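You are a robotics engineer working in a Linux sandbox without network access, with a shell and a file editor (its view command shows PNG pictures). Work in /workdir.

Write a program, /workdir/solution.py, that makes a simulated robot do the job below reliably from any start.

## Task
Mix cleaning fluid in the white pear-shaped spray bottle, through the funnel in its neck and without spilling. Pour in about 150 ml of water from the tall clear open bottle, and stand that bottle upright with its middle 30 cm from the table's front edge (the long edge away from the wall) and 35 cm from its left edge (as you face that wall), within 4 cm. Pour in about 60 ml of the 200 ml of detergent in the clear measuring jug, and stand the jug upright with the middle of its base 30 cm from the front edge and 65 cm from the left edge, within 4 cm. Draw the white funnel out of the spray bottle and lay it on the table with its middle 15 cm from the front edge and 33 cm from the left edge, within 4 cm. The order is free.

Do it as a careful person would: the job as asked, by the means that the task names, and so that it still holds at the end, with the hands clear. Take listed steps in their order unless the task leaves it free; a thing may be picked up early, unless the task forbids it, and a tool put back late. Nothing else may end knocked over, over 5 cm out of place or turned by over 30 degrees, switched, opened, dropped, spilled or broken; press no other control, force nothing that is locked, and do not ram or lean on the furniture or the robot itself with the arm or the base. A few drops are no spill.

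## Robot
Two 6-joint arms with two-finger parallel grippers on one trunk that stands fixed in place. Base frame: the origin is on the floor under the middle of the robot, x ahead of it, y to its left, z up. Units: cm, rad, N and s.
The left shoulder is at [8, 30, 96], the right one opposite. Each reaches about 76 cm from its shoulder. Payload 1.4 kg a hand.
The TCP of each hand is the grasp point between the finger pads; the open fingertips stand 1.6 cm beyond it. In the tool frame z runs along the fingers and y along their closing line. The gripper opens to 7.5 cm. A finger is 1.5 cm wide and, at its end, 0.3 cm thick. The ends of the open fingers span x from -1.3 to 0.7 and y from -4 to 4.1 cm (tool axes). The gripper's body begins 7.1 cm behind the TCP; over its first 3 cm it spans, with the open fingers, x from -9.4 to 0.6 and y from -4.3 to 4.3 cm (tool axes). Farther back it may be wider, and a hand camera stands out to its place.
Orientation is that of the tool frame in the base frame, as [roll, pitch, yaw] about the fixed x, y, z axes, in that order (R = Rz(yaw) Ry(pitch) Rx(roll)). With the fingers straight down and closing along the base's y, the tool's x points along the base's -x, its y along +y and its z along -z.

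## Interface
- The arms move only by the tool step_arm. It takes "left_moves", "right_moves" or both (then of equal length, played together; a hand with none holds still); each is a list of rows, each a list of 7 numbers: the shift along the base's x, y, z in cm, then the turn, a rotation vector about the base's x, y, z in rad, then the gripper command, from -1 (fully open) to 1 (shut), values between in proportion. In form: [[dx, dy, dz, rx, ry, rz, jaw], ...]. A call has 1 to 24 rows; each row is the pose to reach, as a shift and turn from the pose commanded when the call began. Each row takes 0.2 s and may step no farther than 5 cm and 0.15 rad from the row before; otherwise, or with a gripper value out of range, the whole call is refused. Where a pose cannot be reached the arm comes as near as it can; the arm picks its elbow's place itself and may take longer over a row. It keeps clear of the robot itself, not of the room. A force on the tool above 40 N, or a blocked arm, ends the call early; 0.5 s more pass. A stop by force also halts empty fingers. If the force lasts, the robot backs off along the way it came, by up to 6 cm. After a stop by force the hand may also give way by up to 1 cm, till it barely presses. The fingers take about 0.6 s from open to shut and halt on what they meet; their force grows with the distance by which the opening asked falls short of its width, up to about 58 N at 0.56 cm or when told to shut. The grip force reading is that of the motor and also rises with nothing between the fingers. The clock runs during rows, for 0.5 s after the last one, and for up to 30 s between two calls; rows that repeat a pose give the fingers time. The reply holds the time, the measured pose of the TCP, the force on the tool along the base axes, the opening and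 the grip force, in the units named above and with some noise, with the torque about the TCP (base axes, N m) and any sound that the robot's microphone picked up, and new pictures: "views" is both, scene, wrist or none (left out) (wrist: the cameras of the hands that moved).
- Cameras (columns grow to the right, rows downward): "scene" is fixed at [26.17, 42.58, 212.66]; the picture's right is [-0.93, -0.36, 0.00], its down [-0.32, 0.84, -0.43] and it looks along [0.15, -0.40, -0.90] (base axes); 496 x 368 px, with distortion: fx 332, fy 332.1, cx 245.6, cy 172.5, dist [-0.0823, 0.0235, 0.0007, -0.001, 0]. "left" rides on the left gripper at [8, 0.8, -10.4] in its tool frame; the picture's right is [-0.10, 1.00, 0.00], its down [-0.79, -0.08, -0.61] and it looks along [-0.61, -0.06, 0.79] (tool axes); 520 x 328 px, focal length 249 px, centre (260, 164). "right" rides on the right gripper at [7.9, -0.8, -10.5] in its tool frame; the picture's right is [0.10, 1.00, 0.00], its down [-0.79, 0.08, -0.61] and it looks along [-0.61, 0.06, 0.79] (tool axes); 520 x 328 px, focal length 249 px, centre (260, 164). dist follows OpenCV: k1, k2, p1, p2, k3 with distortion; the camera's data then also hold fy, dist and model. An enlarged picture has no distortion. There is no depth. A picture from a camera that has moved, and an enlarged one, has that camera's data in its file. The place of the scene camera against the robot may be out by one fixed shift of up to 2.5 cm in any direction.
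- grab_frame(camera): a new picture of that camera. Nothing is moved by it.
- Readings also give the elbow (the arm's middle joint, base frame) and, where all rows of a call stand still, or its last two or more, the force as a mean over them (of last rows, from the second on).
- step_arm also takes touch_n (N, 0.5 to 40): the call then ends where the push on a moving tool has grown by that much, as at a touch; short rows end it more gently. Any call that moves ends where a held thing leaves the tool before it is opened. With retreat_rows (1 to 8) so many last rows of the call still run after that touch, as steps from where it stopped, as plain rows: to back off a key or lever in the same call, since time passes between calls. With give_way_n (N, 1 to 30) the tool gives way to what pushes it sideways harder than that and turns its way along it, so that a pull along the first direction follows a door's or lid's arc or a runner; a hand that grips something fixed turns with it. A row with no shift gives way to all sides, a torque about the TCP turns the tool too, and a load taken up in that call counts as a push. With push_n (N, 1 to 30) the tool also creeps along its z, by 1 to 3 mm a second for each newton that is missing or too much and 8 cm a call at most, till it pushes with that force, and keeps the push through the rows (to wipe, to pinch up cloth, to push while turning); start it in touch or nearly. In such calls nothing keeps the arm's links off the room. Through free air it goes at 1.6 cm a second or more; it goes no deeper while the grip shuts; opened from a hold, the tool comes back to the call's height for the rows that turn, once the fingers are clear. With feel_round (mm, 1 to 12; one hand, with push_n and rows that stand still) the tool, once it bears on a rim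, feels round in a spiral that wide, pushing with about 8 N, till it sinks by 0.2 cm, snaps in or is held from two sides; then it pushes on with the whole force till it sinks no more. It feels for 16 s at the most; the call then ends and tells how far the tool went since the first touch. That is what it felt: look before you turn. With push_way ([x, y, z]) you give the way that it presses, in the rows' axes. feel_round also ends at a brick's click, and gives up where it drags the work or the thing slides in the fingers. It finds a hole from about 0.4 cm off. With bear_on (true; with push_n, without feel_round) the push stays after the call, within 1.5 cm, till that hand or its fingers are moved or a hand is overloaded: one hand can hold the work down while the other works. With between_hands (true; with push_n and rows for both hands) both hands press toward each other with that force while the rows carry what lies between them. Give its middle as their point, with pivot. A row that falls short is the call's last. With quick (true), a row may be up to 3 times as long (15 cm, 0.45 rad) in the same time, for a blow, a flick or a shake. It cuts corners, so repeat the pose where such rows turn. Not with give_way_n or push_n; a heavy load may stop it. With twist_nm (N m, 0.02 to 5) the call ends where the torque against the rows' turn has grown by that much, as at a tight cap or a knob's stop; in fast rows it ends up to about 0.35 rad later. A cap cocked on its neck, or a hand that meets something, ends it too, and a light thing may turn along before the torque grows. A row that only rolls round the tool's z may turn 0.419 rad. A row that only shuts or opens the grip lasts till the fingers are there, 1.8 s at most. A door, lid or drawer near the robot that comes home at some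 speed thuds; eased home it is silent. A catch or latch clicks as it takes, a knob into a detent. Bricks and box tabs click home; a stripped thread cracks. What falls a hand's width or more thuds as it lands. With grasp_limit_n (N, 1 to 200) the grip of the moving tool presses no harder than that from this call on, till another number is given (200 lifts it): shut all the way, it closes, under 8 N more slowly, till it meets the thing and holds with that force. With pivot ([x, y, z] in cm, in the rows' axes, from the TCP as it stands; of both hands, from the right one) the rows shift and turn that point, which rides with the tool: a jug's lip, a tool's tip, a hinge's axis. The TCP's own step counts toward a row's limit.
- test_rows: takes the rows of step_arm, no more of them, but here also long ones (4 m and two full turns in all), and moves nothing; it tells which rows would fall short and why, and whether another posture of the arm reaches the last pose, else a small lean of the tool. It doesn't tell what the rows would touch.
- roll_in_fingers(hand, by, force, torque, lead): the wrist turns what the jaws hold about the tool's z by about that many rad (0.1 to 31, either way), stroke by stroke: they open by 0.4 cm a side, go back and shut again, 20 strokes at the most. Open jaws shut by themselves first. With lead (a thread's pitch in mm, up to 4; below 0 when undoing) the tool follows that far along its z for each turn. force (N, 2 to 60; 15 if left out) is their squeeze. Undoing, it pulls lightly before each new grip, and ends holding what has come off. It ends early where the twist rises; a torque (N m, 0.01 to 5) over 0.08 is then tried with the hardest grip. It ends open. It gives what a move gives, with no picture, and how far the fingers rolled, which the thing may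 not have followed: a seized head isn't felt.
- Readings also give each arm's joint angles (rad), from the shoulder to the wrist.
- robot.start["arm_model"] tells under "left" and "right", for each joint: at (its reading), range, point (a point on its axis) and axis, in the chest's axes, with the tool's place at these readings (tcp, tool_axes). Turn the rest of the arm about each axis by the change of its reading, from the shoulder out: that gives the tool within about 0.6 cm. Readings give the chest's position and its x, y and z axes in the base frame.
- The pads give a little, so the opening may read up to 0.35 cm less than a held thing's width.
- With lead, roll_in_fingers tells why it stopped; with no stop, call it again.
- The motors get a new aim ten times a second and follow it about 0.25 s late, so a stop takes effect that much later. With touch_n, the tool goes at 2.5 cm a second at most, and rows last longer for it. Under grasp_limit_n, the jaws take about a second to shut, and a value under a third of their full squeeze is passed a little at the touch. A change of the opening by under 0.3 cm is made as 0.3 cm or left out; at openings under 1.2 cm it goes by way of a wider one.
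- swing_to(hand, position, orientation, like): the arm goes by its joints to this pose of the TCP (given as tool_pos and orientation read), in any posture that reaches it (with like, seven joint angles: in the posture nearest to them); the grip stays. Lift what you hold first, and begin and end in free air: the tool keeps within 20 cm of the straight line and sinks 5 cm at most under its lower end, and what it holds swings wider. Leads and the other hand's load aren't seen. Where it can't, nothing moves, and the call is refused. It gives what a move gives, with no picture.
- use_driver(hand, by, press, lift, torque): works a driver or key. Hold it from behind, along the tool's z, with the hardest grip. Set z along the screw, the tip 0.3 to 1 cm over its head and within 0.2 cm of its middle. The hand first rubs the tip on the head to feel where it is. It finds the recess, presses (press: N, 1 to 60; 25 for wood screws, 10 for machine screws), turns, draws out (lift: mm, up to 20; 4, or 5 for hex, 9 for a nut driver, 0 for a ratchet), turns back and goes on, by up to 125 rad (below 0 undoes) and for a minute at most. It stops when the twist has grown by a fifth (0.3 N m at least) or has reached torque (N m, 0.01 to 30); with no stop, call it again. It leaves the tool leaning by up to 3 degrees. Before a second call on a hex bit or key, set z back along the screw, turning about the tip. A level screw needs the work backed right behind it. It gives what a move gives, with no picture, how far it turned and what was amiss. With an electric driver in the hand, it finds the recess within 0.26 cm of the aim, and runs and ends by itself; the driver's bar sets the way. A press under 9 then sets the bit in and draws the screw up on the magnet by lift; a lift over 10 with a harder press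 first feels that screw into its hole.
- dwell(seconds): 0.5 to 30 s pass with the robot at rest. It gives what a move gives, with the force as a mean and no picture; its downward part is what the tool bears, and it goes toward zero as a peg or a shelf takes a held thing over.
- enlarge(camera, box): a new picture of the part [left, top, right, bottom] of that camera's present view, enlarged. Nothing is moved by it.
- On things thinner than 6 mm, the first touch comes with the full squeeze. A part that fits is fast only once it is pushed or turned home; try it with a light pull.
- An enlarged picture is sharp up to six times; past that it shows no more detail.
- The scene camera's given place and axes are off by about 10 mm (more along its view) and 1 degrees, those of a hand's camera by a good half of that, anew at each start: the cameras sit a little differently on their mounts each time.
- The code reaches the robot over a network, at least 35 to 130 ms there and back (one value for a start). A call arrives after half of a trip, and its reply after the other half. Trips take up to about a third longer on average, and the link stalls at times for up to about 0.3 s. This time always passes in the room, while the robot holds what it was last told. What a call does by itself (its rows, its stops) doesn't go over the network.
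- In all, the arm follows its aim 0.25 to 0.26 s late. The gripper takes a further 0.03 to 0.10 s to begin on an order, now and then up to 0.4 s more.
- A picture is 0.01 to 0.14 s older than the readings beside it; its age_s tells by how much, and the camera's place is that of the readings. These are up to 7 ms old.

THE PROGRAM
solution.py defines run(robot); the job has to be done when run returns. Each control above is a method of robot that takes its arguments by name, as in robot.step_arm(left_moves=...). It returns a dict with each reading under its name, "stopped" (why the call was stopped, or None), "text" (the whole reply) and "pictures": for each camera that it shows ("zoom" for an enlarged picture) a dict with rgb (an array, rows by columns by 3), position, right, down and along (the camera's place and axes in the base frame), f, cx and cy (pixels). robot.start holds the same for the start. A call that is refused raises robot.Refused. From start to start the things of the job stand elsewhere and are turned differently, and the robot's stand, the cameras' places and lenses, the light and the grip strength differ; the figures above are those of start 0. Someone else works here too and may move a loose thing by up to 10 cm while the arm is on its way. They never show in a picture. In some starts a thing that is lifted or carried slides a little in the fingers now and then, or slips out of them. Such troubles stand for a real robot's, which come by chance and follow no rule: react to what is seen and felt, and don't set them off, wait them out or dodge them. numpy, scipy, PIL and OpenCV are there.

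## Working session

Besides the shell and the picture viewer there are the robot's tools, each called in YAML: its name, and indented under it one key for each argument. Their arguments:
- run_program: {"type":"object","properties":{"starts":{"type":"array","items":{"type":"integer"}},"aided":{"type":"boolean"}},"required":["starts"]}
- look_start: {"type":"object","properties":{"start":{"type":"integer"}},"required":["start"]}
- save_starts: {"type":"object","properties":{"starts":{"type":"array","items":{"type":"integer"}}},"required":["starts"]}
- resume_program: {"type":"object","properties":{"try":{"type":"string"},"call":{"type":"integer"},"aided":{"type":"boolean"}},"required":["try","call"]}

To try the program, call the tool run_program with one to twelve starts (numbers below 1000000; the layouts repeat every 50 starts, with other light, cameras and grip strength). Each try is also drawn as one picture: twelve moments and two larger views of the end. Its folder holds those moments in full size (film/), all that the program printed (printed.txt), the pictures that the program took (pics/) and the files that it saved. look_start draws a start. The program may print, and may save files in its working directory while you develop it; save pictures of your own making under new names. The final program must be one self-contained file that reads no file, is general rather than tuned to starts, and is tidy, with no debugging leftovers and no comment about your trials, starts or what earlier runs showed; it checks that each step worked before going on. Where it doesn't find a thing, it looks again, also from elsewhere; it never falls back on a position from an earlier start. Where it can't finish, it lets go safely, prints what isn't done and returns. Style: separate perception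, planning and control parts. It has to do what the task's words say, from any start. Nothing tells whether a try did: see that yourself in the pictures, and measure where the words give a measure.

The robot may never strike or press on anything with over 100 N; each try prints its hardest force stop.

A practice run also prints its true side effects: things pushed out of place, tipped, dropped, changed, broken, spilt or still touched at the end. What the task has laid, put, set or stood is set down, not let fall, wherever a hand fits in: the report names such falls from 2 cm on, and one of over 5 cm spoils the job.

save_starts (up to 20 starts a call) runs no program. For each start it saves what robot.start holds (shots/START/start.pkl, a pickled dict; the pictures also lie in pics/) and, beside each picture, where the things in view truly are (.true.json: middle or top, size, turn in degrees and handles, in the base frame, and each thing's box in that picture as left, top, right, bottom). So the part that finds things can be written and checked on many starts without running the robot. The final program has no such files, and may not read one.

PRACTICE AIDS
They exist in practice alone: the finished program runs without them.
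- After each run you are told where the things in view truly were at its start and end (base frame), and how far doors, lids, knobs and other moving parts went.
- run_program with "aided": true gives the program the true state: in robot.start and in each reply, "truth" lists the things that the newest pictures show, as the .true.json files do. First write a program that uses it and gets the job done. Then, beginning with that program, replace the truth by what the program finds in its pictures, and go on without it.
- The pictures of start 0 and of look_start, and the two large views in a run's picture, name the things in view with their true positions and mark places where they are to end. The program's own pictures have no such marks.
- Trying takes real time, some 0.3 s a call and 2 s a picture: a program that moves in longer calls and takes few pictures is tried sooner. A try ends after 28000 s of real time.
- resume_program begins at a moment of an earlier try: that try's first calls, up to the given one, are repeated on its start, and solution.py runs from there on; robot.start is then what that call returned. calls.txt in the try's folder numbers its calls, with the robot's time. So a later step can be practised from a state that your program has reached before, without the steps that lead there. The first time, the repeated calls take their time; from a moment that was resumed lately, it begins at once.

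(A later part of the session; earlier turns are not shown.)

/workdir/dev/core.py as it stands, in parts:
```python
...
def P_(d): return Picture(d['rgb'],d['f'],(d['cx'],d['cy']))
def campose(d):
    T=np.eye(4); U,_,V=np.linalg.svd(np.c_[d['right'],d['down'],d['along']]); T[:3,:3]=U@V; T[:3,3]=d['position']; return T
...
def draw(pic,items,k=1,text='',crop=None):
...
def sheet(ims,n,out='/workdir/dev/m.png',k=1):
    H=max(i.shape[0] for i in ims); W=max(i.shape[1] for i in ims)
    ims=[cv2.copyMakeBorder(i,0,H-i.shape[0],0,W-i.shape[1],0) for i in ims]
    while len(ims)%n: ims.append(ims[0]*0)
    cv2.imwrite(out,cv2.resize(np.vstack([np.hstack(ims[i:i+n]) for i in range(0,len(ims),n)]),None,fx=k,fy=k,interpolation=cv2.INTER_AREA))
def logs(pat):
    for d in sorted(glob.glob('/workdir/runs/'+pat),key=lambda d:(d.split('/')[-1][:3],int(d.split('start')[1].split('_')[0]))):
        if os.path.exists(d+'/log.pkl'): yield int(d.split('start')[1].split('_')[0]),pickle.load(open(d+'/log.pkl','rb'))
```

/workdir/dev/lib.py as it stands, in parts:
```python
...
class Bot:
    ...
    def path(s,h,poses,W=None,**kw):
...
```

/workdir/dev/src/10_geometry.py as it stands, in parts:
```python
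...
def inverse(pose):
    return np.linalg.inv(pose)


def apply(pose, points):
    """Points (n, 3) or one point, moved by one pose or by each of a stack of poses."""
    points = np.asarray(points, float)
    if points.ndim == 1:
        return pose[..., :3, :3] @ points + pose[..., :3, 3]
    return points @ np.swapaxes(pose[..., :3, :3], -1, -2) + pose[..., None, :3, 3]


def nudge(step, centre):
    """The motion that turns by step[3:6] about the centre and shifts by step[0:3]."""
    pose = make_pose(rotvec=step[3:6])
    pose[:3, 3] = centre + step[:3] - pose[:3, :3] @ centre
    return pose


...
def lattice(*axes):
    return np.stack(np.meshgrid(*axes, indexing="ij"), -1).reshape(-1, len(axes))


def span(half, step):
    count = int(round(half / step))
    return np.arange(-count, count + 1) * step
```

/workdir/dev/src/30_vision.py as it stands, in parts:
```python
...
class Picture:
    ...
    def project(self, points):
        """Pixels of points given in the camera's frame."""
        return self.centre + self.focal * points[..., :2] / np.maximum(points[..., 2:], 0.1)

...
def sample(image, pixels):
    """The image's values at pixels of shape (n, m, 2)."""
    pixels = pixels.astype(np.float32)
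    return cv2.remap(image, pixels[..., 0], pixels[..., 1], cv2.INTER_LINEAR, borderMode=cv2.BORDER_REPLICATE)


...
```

View /workdir/start0/pics/000_scene.png

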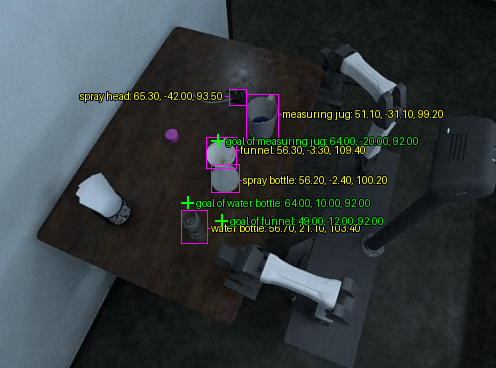

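```bash
cd /workdir && cat dev/tile.py dev/last.sh dev/lst.py && python dev/lst.py && cat > /tmp/v.py <<'E'
import sys; sys.path.insert(0,'/workdir/dev')
from core import *
ims=[]
for s,L in list(logs('010*'))[:4]:
    for e in L:
        if e['tag'] in('cal','hW','hJ'): ims.append(e['pic']['rgb'][:,:,::-1].copy())
sheet(ims,4,k=.8)
E
python /tmp/v.py
```

```text
import sys, cv2, numpy as np
out=sys.argv[1]; n=int(sys.argv[2]); fs=sys.argv[3:]
ims=[cv2.imread(f) for f in fs]
H=max(i.shape[0] for i in ims); W=max(i.shape[1] for i in ims)
T=[]
for f,i in zip(fs,ims):
    t=np.zeros((H,W,3),np.uint8); t[:i.shape[0],:i.shape[1]]=i
    cv2.putText(t,f.split('/')[-1][:-4],(4,14),0,0.45,(0,255,255),1); T.append(t)
while len(T)%n: T.append(T[0]*0)
cv2.imwrite(out,np.vstack([np.hstack(T[i:i+n]) for i in range(0,len(T),n)]))
ls -d /workdir/runs/*/ | tail -n ${1:-1}
import pickle, json, numpy as np, sys, os
for s in sorted(map(int,os.listdir('shots'))):
    d=pickle.load(open(f'shots/{s}/start.pkl','rb'))
    t={}
    for c in ('left','right','scene'):
        t.update({x['name']:x for x in json.load(open(f'shots/{s}/pics/000_{c}.true.json'))['things']})
    tb=[v for k,v in t.items() if 'table' in k][0]
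    f=lambda n:"(%5.1f,%5.1f)%5d"%(*t[n]['centre'][:2],t[n]['yaw'])
    j=t['measuring jug']; a=np.radians(j['yaw'])
    print('%2d'%s,tb['name'][:5],tb['top'],tb['size'],tb['yaw'],'W',f('water bottle')[:13],'S',f('spray bottle'),'J',f('measuring jug'),'cam',d['pictures']['scene']['position'].round().astype(int), [k for k in t if not k.startswith('spray') and k not in ('water bottle','funnel','measuring jug','brown table')], set(str(t[k]['size']) for k in ('water bottle','funnel','measuring jug','spray bottle'))-{'[5.8, 5.8, 22.9]','[10.8, 10.8, 16.5]','[17.3, 12.0, 14.5]','[11.5, 9.6, 9.7]'} or '')
 0 brown [74.5, -15.0, 92.0] [116.0, 77.0] -90.0 W ( 56.7, 21.1) S ( 56.2, -2.4)   94 J ( 51.1,-31.1)  -97 cam [ 26  43 213] [] 
 1 brown [74.5, -15.0, 92.0] [116.0, 77.0] -90.0 W ( 53.9, 24.0) S ( 55.0, -1.5)   12 J ( 56.3,-32.2)   80 cam [  60 -111  187] [] 
 2 brown [74.5, -15.0, 92.0] [116.0, 77.0] -90.0 W ( 57.8, 16.1) S ( 59.6, -2.3)  -82 J ( 51.4,-32.3)  171 cam [  70 -116  181] [] 
 3 brown [74.5, -15.0, 92.0] [116.0, 77.0] -90.0 W ( 58.5, 21.9) S ( 55.9, -1.1)   -8 J ( 53.3,-24.6)   68 cam [  70 -109  190] [] 
 4 brown [74.5, -15.0, 92.0] [116.0, 77.0] -90.0 W ( 55.0, 19.2) S ( 55.0, -1.9)   -1 J ( 52.8,-36.6)   96 cam [ 85  53 214] [] 
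 5 brown [69.5, -15.0, 92.0] [116.0, 77.0] -90.0 W ( 47.1, 12.0) S ( 45.5, -2.4)  -10 J ( 51.9,-22.2)    8 cam [  6  52 197] [] 
 6 brown [74.5, -25.0, 92.0] [116.0, 77.0] -90.0 W ( 54.6, 15.3) S ( 57.2,-12.5)  179 J ( 48.8,-30.8)  -48 cam [ 73  58 203] [] 
 7 brown [74.5, -15.0, 92.0] [116.0, 77.0] -90.0 W ( 54.2, 15.6) S ( 57.0, -3.7)  -98 J ( 52.6,-32.2)   88 cam [  65 -111  187] [] 
 8 brown [74.5, -15.0, 92.0] [116.0, 77.0] -90.0 W ( 53.8, 10.2) S ( 55.0, -4.0)  -90 J ( 53.8,-31.5) -172 cam [ -4  68 225] [] 
 9 brown [69.5, -10.0, 92.0] [116.0, 77.0] -90.0 W ( 52.7, 25.0) S ( 50.0,  1.0)  -90 J ( 38.2,-22.1)   83 cam [  64 -112  181] [] 
10 brown [69.5, -10.0, 92.0] [116.0, 77.0] -90.0 W ( 48.4, 23.6) S ( 50.0,  1.0)  -90 J ( 42.9,-17.2)  175 cam [ 28 -71 213] [] 
11 brown [74.5, -35.0, 92.0] [116.0, 77.0] -90.0 W ( 55.4,  1.9) S ( 56.5,-21.8)   -2 J ( 48.8,-40.2)    8 cam [ 55  54 204] [] 
12 brown [74.5, -15.0, 92.0] [116.0, 77.0] -90.0 W ( 54.9, 25.0) S ( 54.2, -1.9) -169 J ( 56.8,-20.6)    7 cam [  6 -77 197] [] 
13 brown [74.5, -15.0, 92.0] [116.0, 77.0] -90.0 W ( 52.7,  8.6) S ( 55.0, -4.0)  -90 J ( 56.0,-26.4)   98 cam [101  45 215] [] 
14 brown [69.5, -10.0, 92.0] [116.0, 77.0] -90.0 W ( 53.6, 26.5) S ( 52.6,  1.1)   -3 J ( 49.7,-23.5) -173 cam [ 77  92 231] [] 
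15 brown [74.5, -25.0, 92.0] [116.0, 77.0] -90.0 W ( 56.1, -3.0) S ( 55.0,-14.0)  -90 J ( 47.8,-44.2)  -84 cam [100  49 205] [] 
16 brown [74.5, -15.0, 92.0] [116.0, 77.0] -90.0 W ( 51.7, 11.4) S ( 52.7, -0.5)    4 J ( 57.0,-21.9)   -5 cam [ 58  55 213] [] 
17 brown [69.5, -15.0, 92.0] [116.0, 77.0] -90.0 W ( 53.1, 23.5) S ( 49.9, -2.1)  -96 J ( 36.8,-23.0)  -69 cam [ 45  67 206] [] 
18 brown [74.5, -15.0, 92.0] [116.0, 77.0] -90.0 W ( 58.3, 17.9) S ( 55.0, -4.0)  -90 J ( 41.1,-19.0)   90 cam [  62 -121  175] [] 
19 brown [74.5, -15.0, 92.0] [116.0, 77.0] -90.0 W ( 55.0, 14.0) S ( 55.0, -0.5)  -91 J ( 43.1,-21.3)  -83 cam [  9 -71 208] [] 
20 brown [69.5, -15.0, 92.0] [116.0, 77.0] -90.0 W ( 46.1, 24.7) S ( 50.0, -2.5) -180 J ( 57.0,-28.8)  177 cam [ 51  65 205] [] 
21 brown [74.5, -15.0, 92.0] [116.0, 77.0] -90.0 W ( 55.9, 24.3) S ( 56.7, -2.9)   97 J ( 46.0,-26.7) -179 cam [  71 -106  194] [] 
22 brown [74.5, -20.0, 92.0] [116.0, 77.0] -90.0 W ( 55.5, 16.1) S ( 55.0, -9.0)  -90 J ( 50.0,-35.6)  172 cam [ 99  52 207] [] 
23 brown [74.5, -15.0, 92.0] [116.0, 77.0] -90.0 W ( 53.7, 17.1) S ( 55.0, -4.0)  -90 J ( 48.5,-28.0)   -9 cam [  49 -113  183] [] 
24 brown [74.5, -15.0, 92.0] [116.0, 77.0] -90.0 W ( 54.2, 19.2) S ( 52.6, -2.1)  172 J ( 57.8,-27.8)  -98 cam [ 19  62 194] [] 
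25 brown [74.5, -15.0, 92.0] [116.0, 77.0] -90.0 W ( 57.5, 22.3) S ( 59.1, -2.4)    0 J ( 51.7,-28.5)  -81 cam [ 26  46 210] [] 
26 brown [69.5, -20.0, 92.0] [116.0, 77.0] -90.0 W ( 47.1, 20.6) S ( 49.2, -6.2)   90 J ( 43.4,-28.4) -173 cam [ 65  65 201] [] 
27 brown [74.5, -15.0, 92.0] [116.0, 77.0] -90.0 W ( 58.6, 22.0) S ( 57.4, -4.5)  -89 J ( 42.8,-22.1) -178 cam [ 80 -90 211] [] 
28 brown [74.5, -15.0, 92.0] [116.0, 77.0] -90.0 W ( 53.5, 12.5) S ( 55.0, -4.0)  -90 J ( 45.5,-30.6) -175 cam [ 85  58 210] [] 
29 brown [69.5, -10.0, 92.0] [116.0, 77.0] -90.0 W ( 51.6, 19.3) S ( 50.0,  1.0)  -90 J ( 42.7,-15.0)  174 cam [ 63  64 210] [] 
30 brown [69.5, -20.0, 92.0] [116.0, 77.0] -90.0 W ( 51.2, 11.1) S ( 50.0, -9.0)  -90 J ( 45.3,-26.0)   -1 cam [  47 -117  183] [] 
31 brown [74.5, -15.0, 92.0] [116.0, 77.0] -90.0 W ( 50.9, 18.9) S ( 53.1, -2.1)   97 J ( 55.1,-24.2)  -86 cam [ 36  47 214] [] 
32 brown [74.5, -15.0, 92.0] [116.0, 77.0] -90.0 W ( 54.7, 25.1) S ( 56.8, -1.5)  -93 J ( 49.3,-24.8)   88 cam [ 66 -88 211] [] 
33 brown [69.5, -10.0, 92.0] [116.0, 77.0] -90.0 W ( 51.5, 22.6) S ( 49.2,  2.3) -103 J ( 41.3,-21.0)   85 cam [ 18 -70 211] [] 
34 brown [74.5, -15.0, 92.0] [116.0, 77.0] -90.0 W ( 57.7, 25.0) S ( 55.0, -4.0)  -90 J ( 54.9,-27.4)   90 cam [ 45 -93 204] [] 
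35 brown [74.5, -15.0, 92.0] [116.0, 77.0] -90.0 W ( 57.2, 21.0) S ( 58.4, -1.5)  176 J ( 48.3,-24.5)  173 cam [  64 -113  185] [] 
36 brown [74.5, -15.0, 92.0] [116.0, 77.0] -90.0 W ( 52.8, 17.1) S ( 55.0, -4.0)  -90 J ( 44.8,-25.4)    8 cam [ 38 -95 203] [] 
37 brown [74.5, -15.0, 92.0] [116.0, 77.0] -90.0 W ( 52.9, 23.4) S ( 54.5, -2.6)  -91 J ( 47.4,-24.6)  -20 cam [  7  48 200] [] 
38 brown [69.5, -10.0, 92.0] [116.0, 77.0] -90.0 W ( 52.0, 20.1) S ( 50.0,  1.0)  -90 J ( 41.0,-19.7) -173 cam [ 45  88 184] [] 
39 brown [74.5, -15.0, 92.0] [116.0, 77.0] -90.0 W ( 55.7, 17.0) S ( 53.5, -2.4)   94 J ( 52.3,-31.1)   -5 cam [  8  53 194] [] 
```

View /workdir/dev/m.png

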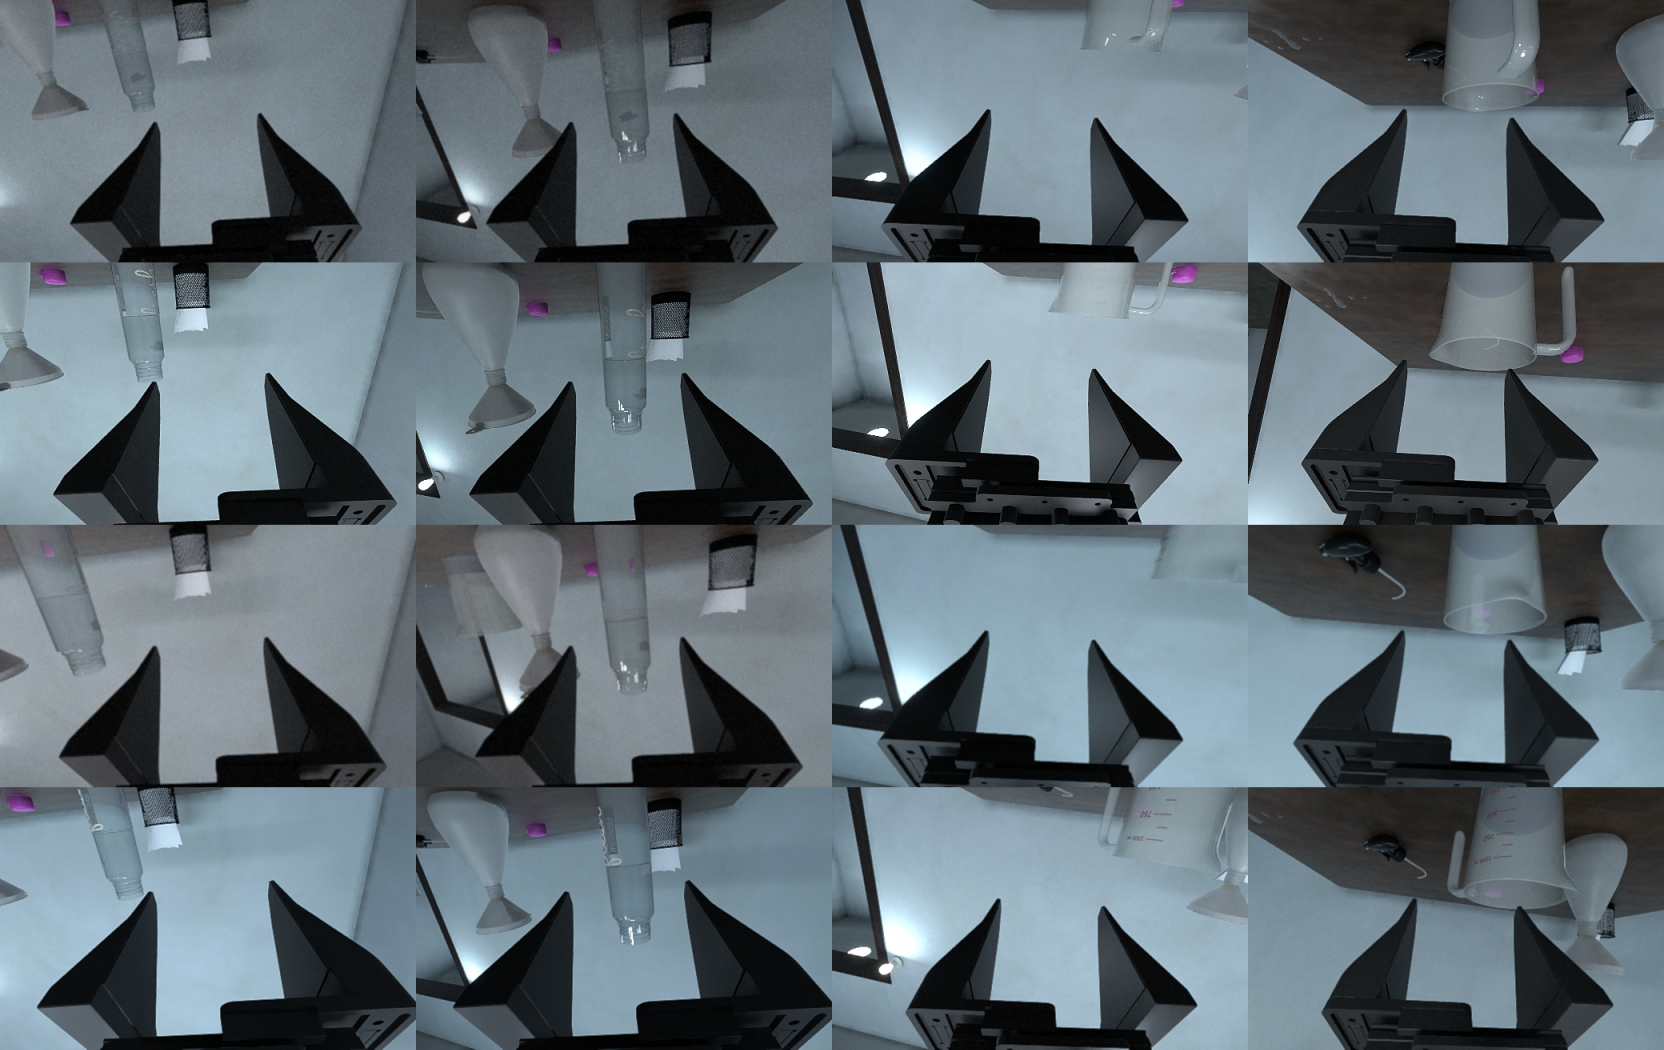

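```bash
cd /workdir && cat > /tmp/v.py <<'E'
import sys; sys.path.insert(0,'/workdir/dev')
from core import *
def toolpose(r,h):
    T=np.eye(4); T[:3,:3]=Rotation.from_euler('xyz',r[h+'_orientation']).as_matrix(); T[:3,3]=r[h+'_tool_pos']; return T
C=[];ims=[]
for s,L in logs('010*'):
    for e in L:
        if e['tag']=='cal':
            M=inverse(toolpose(e['read'],e['cam']))@campose(e['pic']); p=e['pic']
            if s in(2,4,5): print(s,e['cam'],M[:3,3],Rotation.from_matrix(M[:3,:3]).as_rotvec()/DEG,p['f'],p['cx'],p['cy'],p.get('dist'),e['read'][e['cam']+'_gripper_width'])
            C.append((M,p))
    if s==2: print([ (e['tag'],e['pic']['rgb'].shape) for e in L if e['tag'] in 'WSJ' or e['tag']=='tile'][-4:])
M,p=C[2]
im=(np.clip(p['rgb'][120:,:,::-1]/200,0,1)**.5*255).astype('u1'); im=cv2.resize(im,None,fx=3,fy=3,interpolation=cv2.INTER_CUBIC)
cv2.imwrite('/workdir/dev/m.png',im)
# back-project silhouettes on planes
out={};inn={}
for M,p in C:
    g=cv2.GaussianBlur(p['rgb'].astype('f4').mean(2),(0,0),.7); m=(g<0.55*np.median(g[100:200,230:290])).astype('u1')
    cs=max(cv2.findContours(m,cv2.RETR_EXTERNAL,cv2.CHAIN_APPROX_NONE)[0],key=len)[:,0].astype(float)
    d=np.c_[(cs-[p['cx'],p['cy']])/p['f'],np.ones(len(cs))]@M[:3,:3].T
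    X=M[:3,3]+d*((0.6-M[0,3])/d[:,:1])
    for z in np.arange(1.5,-8,-.5):
        k=np.abs(X[:,2]-z)<.1
        if (X[k,1]>0).any() and (X[k,1]<0).any(): out.setdefault(z,[]).append((X[k,1].max()-X[k,1].min())/2-3.75)
for z in out: print(z,len(out[z]),np.round(np.median(out[z]),2),end=' | ')
E
python /tmp/v.py
```

```text
2 left [  7.96   0.69 -10.35] [-28.49 -31.43  91.73] 249.4 260.0 164.0 None 7.5
2 right [  7.89  -0.83 -10.49] [-30.75 -27.75  81.11] 249.4 260.0 164.0 None 7.5
[('tile', (369, 496, 3)), ('W', (369, 496, 3)), ('S', (369, 496, 3)), ('J', (369, 496, 3))]
4 left [  8.02   0.64 -10.53] [-28.47 -31.35  91.73] 249.4 260.0 164.0 None 7.5
4 right [  7.9   -0.82 -10.56] [-30.7  -27.69  81.07] 249.4 260.0 164.0 None 7.5
5 left [  7.99   0.69 -10.38] [-28.48 -31.29  91.73] 249.4 260.0 164.0 None 7.49
5 right [  7.9   -0.86 -10.48] [-30.58 -27.66  81.06] 249.4 260.0 164.0 None 7.49
0.5 22 0.94 | 0.0 22 1.03 | -0.5 22 1.14 | -1.0 22 1.35 | -1.5 22 1.54 | -2.0 22 1.77 | -2.5 22 1.98 | -3.0 22 2.18 | -3.5 22 2.42 | -4.0 22 2.63 | -4.5 22 2.79 | -5.0 22 2.95 | -5.5 22 3.0 | -6.0 22 2.5 | -6.5 22 2.16 | -7.0 22 1.51 | -7.5 23 1.34 | 1.0 17 3.12 | 1.5 10 1.22 | 
```

View /workdir/dev/m.png

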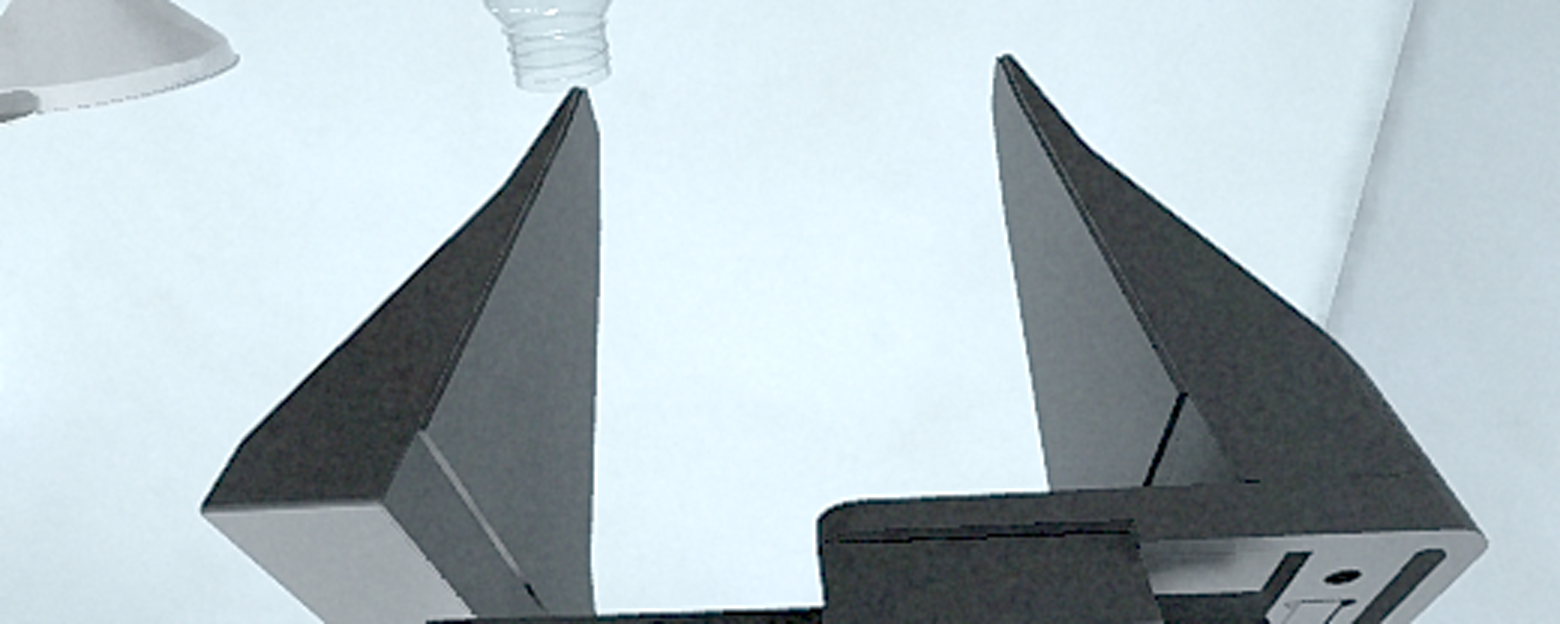

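```bash
cd /workdir && cat >> dev/core.py <<'E'
def toolpose(r,h):
    T=np.eye(4); T[:3,:3]=Rotation.from_euler('xyz',r[h+'_orientation']).as_matrix(); T[:3,3]=r[h+'_tool_pos']; return T
E
cat > dev/fingerfit.py <<'E'
import sys; sys.path.insert(0,'/workdir/dev')
from core import *
from scipy.optimize import least_squares
from scipy.sparse import lil_matrix
C=[]
for s,L in logs('010*'):
    for e in L:
        if e['tag']=='cal':
            M=inverse(toolpose(e['read'],e['cam']))@campose(e['pic']); p=e['pic']
            g=cv2.resize(p['rgb'].astype('f4').mean(2),None,fx=3,fy=3,interpolation=cv2.INTER_CUBIC); m=(g<0.55*np.median(g[300:600,690:870])).astype('u1')
            cs=max(cv2.findContours(np.r_[m,np.ones((3,m.shape[1]),'u1')],cv2.RETR_EXTERNAL,cv2.CHAIN_APPROX_NONE)[0],key=cv2.contourArea); m[:]=0; cv2.fillPoly(m,[cs],1)
            D=(ndimage.distance_transform_edt(1-m)-ndimage.distance_transform_edt(m))/3
            C.append((s,e['cam'],M,P_(p),ndimage.gaussian_filter(D,1).astype('f4')))
def model(a):
    t0,t1,z1,t2,z2,t3,z3,xa,xb,zc,yc,y0=a
    segs=[]
    P=np.array([(xb,y0,-3),(xa,y0,1.6),(.6,y0,1.6),(.6,t0,1.6),(.6,t1,z1),(.6,t2,z2),(.6,t3,z3)])
    for sg in(1,-1):
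        Q=(P+[0,3.75,0])*[1,sg,1]
        for i,n in enumerate((12,4,3,8,12,5)): segs.append(Q[i]+np.linspace(.1,.9,n)[:,None]*(Q[i+1]-Q[i]))
    segs.append(Q[-1]+np.linspace(.1,1,5)[:,None]*[-1.2,0,0])
    segs.append(np.array([(.6,y,zc) for y in np.linspace(1,2.5,6)]))
    segs.append(np.array([(.6,yc,z) for z in np.linspace(zc-.4,zc-.6,3)]))
    return np.concatenate(segs)
a0=np.array([.3,.8,-1.5,2.6,-4.7,2.6,-6,-.7,-4.5,-6,.3,0]); sp=np.array([.5]*3+[.5*DEG]*3)
def res(x):
    X=model(x[:12]); R=[]
    for i,(s,h,M,P,D) in enumerate(C):
        d=x[12+6*i:18+6*i]; px=P.project(apply(inverse(nudge(d*sp,M[:3,3])@M),X))
        R.append(np.r_[ndimage.map_coordinates(D,(px*3+1).T[::-1],order=1,mode='nearest')*(px[:,1]<325)/.4,d])
    return np.concatenate(R)
n=len(model(a0))+6; S=lil_matrix((n*len(C),12+6*len(C))); S[:,:12]=1
for i in range(len(C)): S[n*i:n*i+n,12+6*i:18+6*i]=1
x=np.r_[a0,np.zeros(6*len(C))+.01]
for fs in(30,8,2):
    x=least_squares(res,x,jac_sparsity=S,loss='soft_l1',f_scale=fs,max_nfev=60,diff_step=1e-2).x; print(x[:12],np.median(np.abs(res(x)))*.4)
d=x[12:].reshape(-1,6)*sp/np.r_[1,1,1,DEG,DEG,DEG]; r=res(x).reshape(len(C),-1)[:,:-6]*.4
print(np.c_[d,np.sqrt((r**2).mean(1))]); print(d.mean(0),d.std(0)); print(np.median(r,0))
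X=model(x[:12])
sheet([draw(P,[(lambda e:(X,X),inverse(nudge(x[12+6*i:18+6*i]*sp,M[:3,3])@M))],1.5)[170:] for i,(s,h,M,P,D) in enumerate(C[:4])],2)
E
python dev/fingerfit.py
```

```text
[ 1.    1.66 -1.47  2.6  -3.26  4.02 -7.36 -0.9  -3.88 -7.75  0.31  0.67] 1.0458319664001465
[ 1.    1.66 -1.47  2.6  -3.26  4.02 -7.36 -0.9  -3.88 -7.74  0.31  0.67] 1.044998073577881
[ 0.96  1.69 -1.61  2.48 -3.16  4.06 -7.41 -0.99 -4.   -7.79  0.29  0.71] 0.8578618049621582
[[ 2.81  0.45 -2.6   0.02 -1.21  0.11  1.08]
 [ 2.5  -0.41 -1.15 -1.   -3.63  0.41  3.24]
 [ 1.55  0.08 -1.52  0.12 -0.38 -0.22  1.02]
 [ 1.88 -0.44 -2.01 -0.86 -3.65 -0.25  3.17]
 [ 2.09  0.23 -1.71  0.53 -1.17  0.06  1.12]
 [ 2.34 -0.62 -1.46 -0.97 -3.91 -1.48  3.09]
 [ 0.25 -0.07 -1.58  0.19 -1.22 -0.18  1.62]
 [ 2.84 -1.05 -1.41 -1.06 -3.81  0.91  2.9 ]
 [ 1.43  0.27 -0.79 -0.21 -1.29  0.01  1.14]
 [ 2.05 -0.34 -1.08 -0.79 -3.68  1.08  3.13]
 [ 1.73 -0.12 -2.94  0.05 -1.16  0.11  1.03]
 [ 2.9  -0.59 -1.22 -1.96 -3.7  -1.39  2.94]
 [ 2.27 -0.32 -2.76 -0.07 -1.24  0.51  0.91]
 [ 0.92 -0.45 -0.21  0.12 -0.91  0.7   5.22]
 [ 1.51 -0.63 -1.44  0.04 -1.41  0.3   0.99]
 [ 1.82 -0.64 -0.74 -1.49 -3.85 -2.45  4.07]
 [ 1.33  0.23 -1.71  0.3  -1.01 -0.27  1.05]
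 [ 2.35 -0.53 -1.67 -1.8  -4.1  -2.32  4.68]
 [ 1.45  0.08 -1.99  0.01 -0.71  0.67  0.99]
 [ 2.02 -0.32 -0.89 -0.75 -3.32 -0.29  3.24]
 [ 0.48 -0.66 -1.55  0.01 -0.64  0.04  1.11]
 [ 2.17 -0.45 -1.01 -1.96 -4.89 -1.05  4.61]
 [ 1.97 -0.11 -2.43 -0.03 -1.37 -0.08  0.97]
 [ 2.21 -0.45 -0.88 -0.98 -3.66  0.08  3.19]]
[ 1.87 -0.29 -1.53 -0.52 -2.33 -0.21] [0.66 0.36 0.66 0.74 1.43 0.9 ]
[ 0.14  0.19  0.03  0.05  0.01 -0.18 -0.37 -0.42 -0.13  0.02  0.31  0.62  0.25 -0.59 -0.4  -0.6   0.65 -0.02  0.09 -0.86 -0.69 -0.63 -0.45 -0.36 -0.18  0.03  0.15 -0.2  -0.07  0.03  0.04  0.13  0.3
  0.33  0.33  0.54  0.63  0.79  0.85  0.6  -0.46 -1.75 -2.18  4.    0.25  0.27  0.06 -0.14 -0.2  -0.34 -0.37 -0.46 -0.51 -0.16 -0.04  0.24 -0.13 -0.56 -0.59 -0.19  0.6   0.19  0.53 -0.89 -0.73 -0.46
 -0.32 -0.21  0.07  0.14  0.12 -0.25 -0.29 -0.11 -0.13  0.06  0.1   0.34  0.43  0.55  0.71  0.72  0.9   0.56 -0.42 -2.45 -1.7   0.73  2.15  0.38  0.04 -0.25 -0.76  5.53  5.73  3.47 -0.86 -1.22 -3.86
  0.11 -0.25 -0.47]
```

View /workdir/dev/m.png

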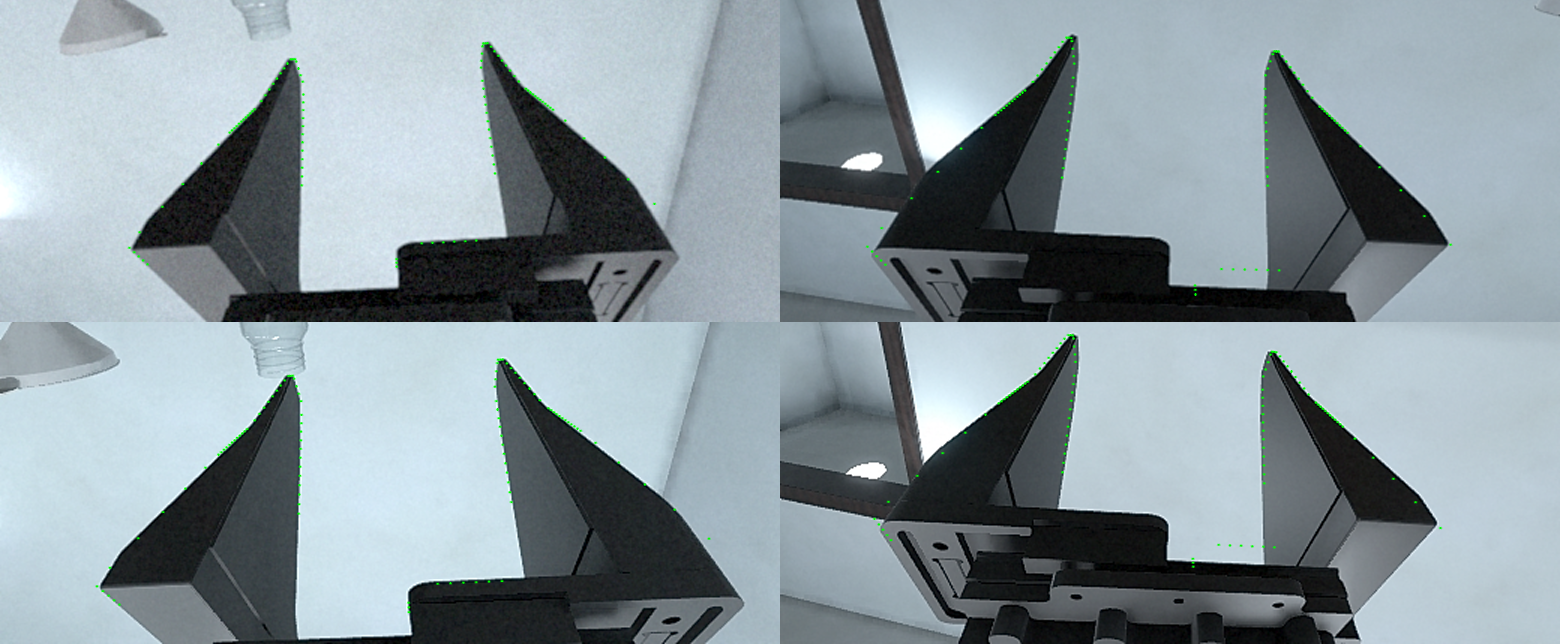

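```bash
cd /workdir && python - <<'E'
s=open('dev/fingerfit.py').read()
s=s.replace("@M),X))\n","@M),X*[1,1 if h=='left' else -1,1]))\n").replace("lambda e:(X,X)","lambda e,h=h:(X*[1,1 if h=='left' else -1,1],X)")
s=s.replace("a0=np.array([.3,.8,-1.5,2.6,-4.7,2.6,-6,-.7,-4.5,-6,.3,0])","a0=np.array([.7,1.2,-.7,3,-5,3,-7,-.7,-4.5,-7,.3,0.4])")
s=s.replace("max_nfev=60,diff_step=1e-2","max_nfev=80").replace("order=1,mode","order=1,output='f8',mode")
s=s.replace("print(np.c_[d,np.sqrt((r**2).mean(1))]);","print(np.sqrt((r**2).mean(1)));print(d[::2].mean(0),d[1::2].mean(0));")
open('dev/fingerfit.py','w').write(s)
E
python dev/fingerfit.py
```

```text
[ 0.72  0.46  1.58  3.42 -7.87  0.45  1.63 -0.8  -4.15 -7.21  0.36  0.43] 0.44571814674867344
[ 0.4   0.46  1.62  2.46 -4.56  0.45  1.74 -0.75 -3.96 -7.    0.29  0.39] 0.2891150922522657
[ 0.39  0.42  1.63  2.44 -4.54  0.42  1.71 -0.74 -3.96 -6.97  0.28  0.38] 0.24369921302443145
[0.84 0.84 0.88 0.81 0.89 0.86 0.9  0.88 0.94 0.86 0.84 0.82 0.83 0.96 0.97 0.85 0.89 0.79 0.86 0.86 1.02 0.83 0.87 0.87]
[ 0.67 -0.09 -0.84  0.11 -0.25  0.13] [ 0.97 -0.18 -1.14 -0.15 -0.02 -0.06]
[ 0.82 -0.13 -0.99 -0.02 -0.13  0.03] [0.53 0.32 0.58 0.25 0.35 0.28]
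[ 0.63  0.57  0.44  0.21 -0.   -0.22 -0.23 -0.41 -0.42 -0.17  0.03  0.23  0.17 -0.26 -0.26 -0.1   0.18  0.1   0.03 -0.   -0.02 -0.04 -0.05 -0.05 -0.04 -0.04 -0.03 -2.55 -1.65 -0.72  0.5   1.56  2.21
  1.74  1.25  0.64 -0.05 -0.79 -1.5  -1.46  0.59  2.23  0.29 -2.4  -0.04 -0.01  0.06 -0.19 -0.27 -0.27 -0.3  -0.28 -0.33  0.13  0.4   0.61  0.42 -0.08 -0.12 -0.12  0.13  0.07  0.01 -0.02 -0.03 -0.04
 -0.04 -0.04 -0.04 -0.04 -0.03 -2.45 -1.68 -0.89  0.19  1.15  1.77  1.38  0.89  0.41 -0.32 -0.95 -1.49 -1.45  0.36  1.74  0.03 -2.34 -0.12 -0.2  -0.1  -0.04  0.17  0.01  0.01  0.01  0.01 -0.02 -0.02
 -0.06  0.01  0.01]
```

View /workdir/dev/m.png

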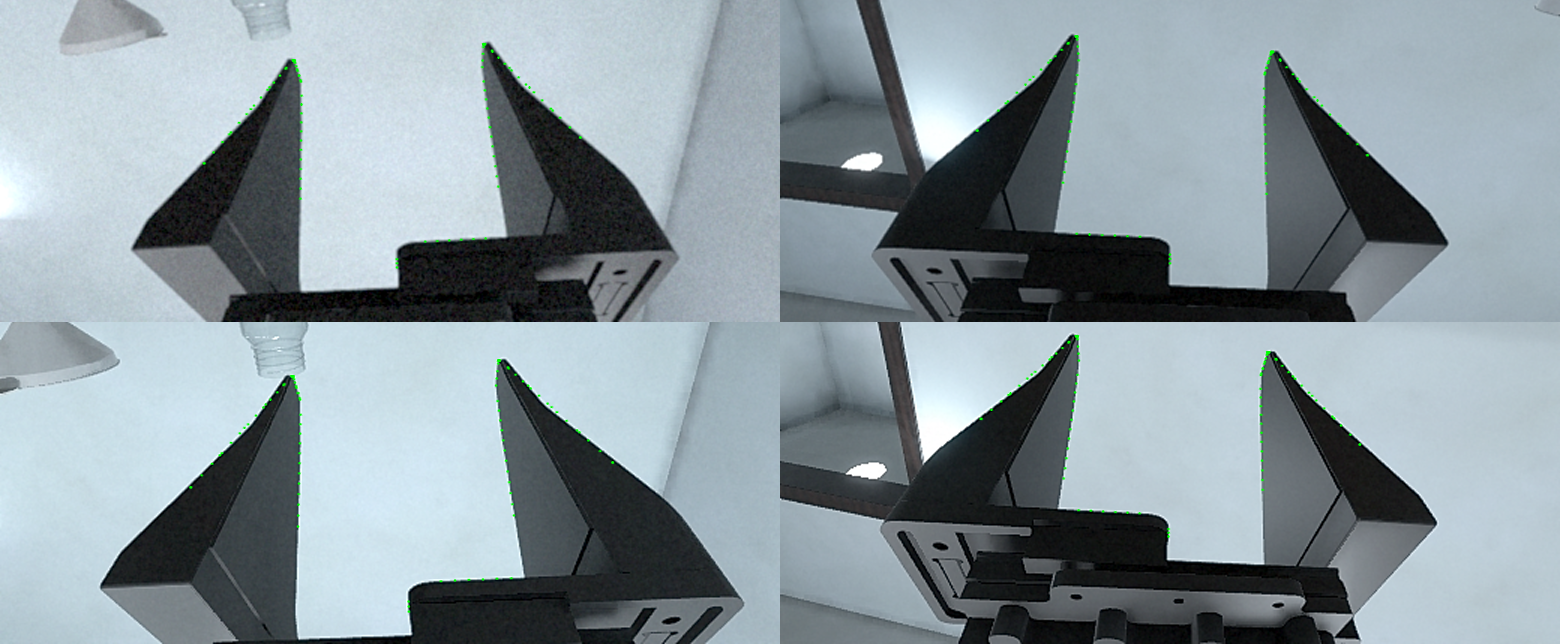

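```bash
cd /workdir && python - <<'E'
s=open('dev/fingerfit.py').read()
s=s[:s.index('def model')]+'''
def corners(a):
    t0,t1,z1,t2,z2,t3,z3,xa,za,xb,zc,yc,x1,x2,x3,y0=a
    return np.array([(xb,y0,-3),(xa,y0,za),(.6,y0,1.6),(.6,t0,1.6),(x1,t1,z1),(x2,t2,z2),(x3,t3,z3)])+[0,3.75,0]
def model(a):
    zc,yc=a[10:12]; segs=[]
    for sg in(1,-1):
        Q=corners(a)*[1,sg,1]
        for i,n in enumerate((12,4,3,8,12,5)): segs.append(Q[i]+np.linspace(.15,.85,n)[:,None]*(Q[i+1]-Q[i]))
    segs.append(Q[-1]+np.linspace(.2,1,5)[:,None]*[-1.5,0,0])
    segs.append(np.array([(a[14],y,zc) for y in np.linspace(1,2.2,6)]))
    segs.append(np.array([(a[14],yc,z) for z in np.linspace(zc-.4,zc-.6,3)]))
    return np.concatenate(segs)
REF=(np.array([(599,132),(585,88),(576,88),(505,188),(243,440),(201,511),(993,100),(1000,55),(1010,55),(1085,146),(1340,345)])+.5)/3-.5+[0,120]
a0=np.array([.3,.6,-1.5,2.3,-5,2.3,-7,-.7,1.2,-4.5,-7,.3,.6,.6,.6,0]); sp=np.array([.5]*3+[.5*DEG]*3); N=len(a0)
def res(x):
    X=model(x[:N]); R=[]
    for i,(s,h,M,P,D) in enumerate(C):
        d=x[N+6*i:N+6+6*i]; V=inverse(nudge(d*sp,M[:3,3])@M); px=P.project(apply(V,X*[1,1 if h=='left' else -1,1]))
        R.append(np.r_[ndimage.map_coordinates(D,(px*3+1).T[::-1],order=1,output='f8',mode='nearest')*(px[:,1]<325)/.4,d])
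        if i==2: Q=corners(x[:N]); ex=(P.project(apply(V,np.r_[Q[1:]*[1,-1,1],Q[1:6]]))-REF).ravel()/.3
    return np.concatenate(R+[ex,[x[15]*float(sys.argv[1])]])
x=np.r_[a0,np.zeros(6*len(C))+.01]
for fs in(30,3):
    x=least_squares(res,x,loss='soft_l1',f_scale=fs,max_nfev=30).x; print(x[:N],np.median(np.abs(res(x)))*.4)
d=x[N:].reshape(-1,6)*sp/np.r_[1,1,1,DEG,DEG,DEG]; r=res(x)[:-23].reshape(len(C),-1)[:,:-6]*.4
print(np.sqrt((r**2).mean(1)));print(d[::2].mean(0),d[1::2].mean(0)); print(d.mean(0),d.std(0)); print(res(x)[-23:]*.3)
X=model(x[:N])
sheet([draw(P,[(lambda e,h=h:(X*[1,1 if h=='left' else -1,1],X),inverse(nudge(x[N+6*i:N+6+6*i]*sp,M[:3,3])@M))],1.5)[170:] for i,(s,h,M,P,D) in enumerate(C[:2])],2)
'''
open('dev/fingerfit.py','w').write(s)
E
python dev/fingerfit.py 1; python dev/fingerfit.py 1000
```

```text
[ 0.55  0.61  2.58  2.44 -6.39  2.62 -6.74 -0.77  1.81 -4.05 -6.85  0.33 -0.13  1.22  0.96  0.29] 0.5796341399471647
[ 0.23  0.25  1.63  2.79 -5.77  2.61 -6.68 -0.59  1.64 -3.85 -6.82  0.43  0.51  0.73  0.94  0.23] 0.34811019088439793
[0.71 1.97 0.76 3.32 0.79 3.43 3.17 0.69 0.76 0.81 0.7  0.7  0.7  1.73 0.86 2.83 0.72 5.94 0.73 0.83 0.87 6.71 0.7  0.71]
[ 0.45  0.18 -0.38  0.85 -0.32  0.88] [ 0.73 -0.4  -0.66 -0.85 -0.02 -0.69]
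[ 0.59 -0.11 -0.52  0.   -0.17  0.09] [0.5  0.41 0.54 0.88 0.28 0.84]
[  0.69   1.26   0.15   0.61   3.25   0.6   27.01 -31.81  -0.49   0.96  -1.07  -0.2   -0.6    2.01  -1.44   0.5   -4.89   0.5  -29.66 -28.88  14.4   15.33   0.07]
[ 0.24  0.27  2.4   2.22 -5.66  2.37 -6.07 -0.65  1.74 -3.86 -6.15  0.35 -0.01  0.94  0.72  0.  ] 0.5761326365078399
[-0.    0.02  1.63  2.38 -5.37  2.24 -6.21 -0.52  1.62 -3.73 -6.34  0.4   0.52  0.78  0.94  0.  ] 0.351505391665629
[0.71 2.   0.75 3.29 0.8  3.42 3.36 0.68 0.76 0.83 0.7  0.71 0.72 1.7  0.86 2.84 0.73 5.95 0.72 0.86 0.88 6.71 0.7  0.72]
[ 0.02  0.13  0.34  0.86 -0.4   0.92] [ 0.28 -0.34  0.09 -0.86 -0.08 -0.73]
[ 0.15 -0.1   0.22  0.   -0.24  0.09] [0.47 0.36 0.51 0.88 0.29 0.88]
[  0.75   1.47   0.24   0.71   3.28   0.7   27.05 -31.77  -0.53   1.    -1.11  -0.14  -0.57   2.16  -1.47   0.53  -4.85   0.53 -29.65 -28.91  14.27  15.27   0.17]
```

```bash
cd /workdir && python - <<'E'
s=open('dev/fingerfit.py').read()
s=s.replace("for fs in(30,3):","""def r1(y):
    z=x.copy(); z[:N]=y[:N]; z[N+12:N+18]=y[N:]; return np.r_[res(z)[-23:],y[N:],(y[:N]-a0)*np.r_[[1]*12,10,10,10,1]]
y=least_squares(r1,np.r_[a0,np.zeros(6)]).x; x[:N]=y[:N]; x[10]=x[6]; x[9]=-3.75; print(y,np.abs(r1(y)[:22]).max()*.3)
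X=model(x[:N]); G=lattice(span(1.5,.1),span(1.5,.1),span(1.5,.1))
for i,(s,h,M,P,D) in enumerate(C):
    px=P.project((X*[1,1 if h=='left' else -1,1]-M[:3,3]-G[:,None])@M[:3,:3])
    x[N+6*i:N+6*i+3]=G[np.minimum(np.abs(sample(D,px*3+1)),4).mean(1).argmin()]/.5+.001
for fs in(2,):""")
open('dev/fingerfit.py','w').write(s)
E
python dev/fingerfit.py 1; python dev/fingerfit.py 1000
```

```text
[-0.53 -0.17 -0.7  -0.17 -5.01  1.09 -4.74 -0.28  1.74 -4.5  -7.    0.3   0.55  1.94  0.6  -0.67 -4.01 -0.19  4.91 -0.58  7.4   1.8 ] 3.0739615777412155
[ 0.24  0.43  2.32  0.39  1.72  0.42  3.11 -0.63  3.63 -5.58 -9.59 -5.5   0.2   0.4  -0.05  0.27] 0.2491988627996601
[0.64 0.67 0.8  0.65 0.68 0.67 0.83 0.81 1.51 0.7  0.6  0.62 0.58 1.24 0.65 0.66 0.68 0.61 0.68 0.85 2.86 0.63 0.59 0.73]
[-0.24 -0.18  0.68  0.08 -0.06 -0.26] [0.04 0.01 0.46 0.15 0.1  0.28]
[-0.1  -0.09  0.57  0.11  0.02  0.01] [0.45 0.3  0.51 0.45 0.23 0.42]
[   0.58  -13.85   -8.13    3.44   -4.61    3.4    20.74  -31.26  105.15 -111.94  126.63 -142.96   -0.94  -12.72    6.68    3.25    2.78    3.29  -22.39  -28.28 -105.06  -91.54    0.08]
[ 0.16  0.61 -1.15  0.76 -6.29  2.03 -6.16 -0.47  1.79 -4.5  -7.    0.3   0.47  1.95  0.6  -0.   -1.95  0.16  0.62 -0.26  8.63  2.08] 3.240377326624639
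[ 0.26  0.72 -1.13  2.11 -4.79  2.04 -6.3  -0.65  1.66 -3.86 -6.5   0.34  0.63  0.78  1.12  0.  ] 0.23963348255157424
[0.43 2.04 0.46 1.95 0.5  2.32 3.3  0.4  0.48 0.52 0.43 0.45 0.5  1.5  0.68 4.24 0.41 6.02 0.4  1.88 0.86 5.83 0.43 0.54]
[-0.13 -0.02  0.32  0.33 -0.16  0.61] [ 0.16 -0.16  0.08 -0.27  0.02 -0.32]
[ 0.01 -0.09  0.2   0.03 -0.07  0.14] [0.47 0.25 0.49 0.38 0.28 0.59]
[  0.8    2.33  -0.27  -0.16  -1.82   0.21  -1.31  -0.28  14.27 -15.58  -2.49  -1.11  -0.81   3.03  -1.31  -0.37   0.26  -0.77   0.37  -0.55  -3.01  -3.24   0.2 ]
```

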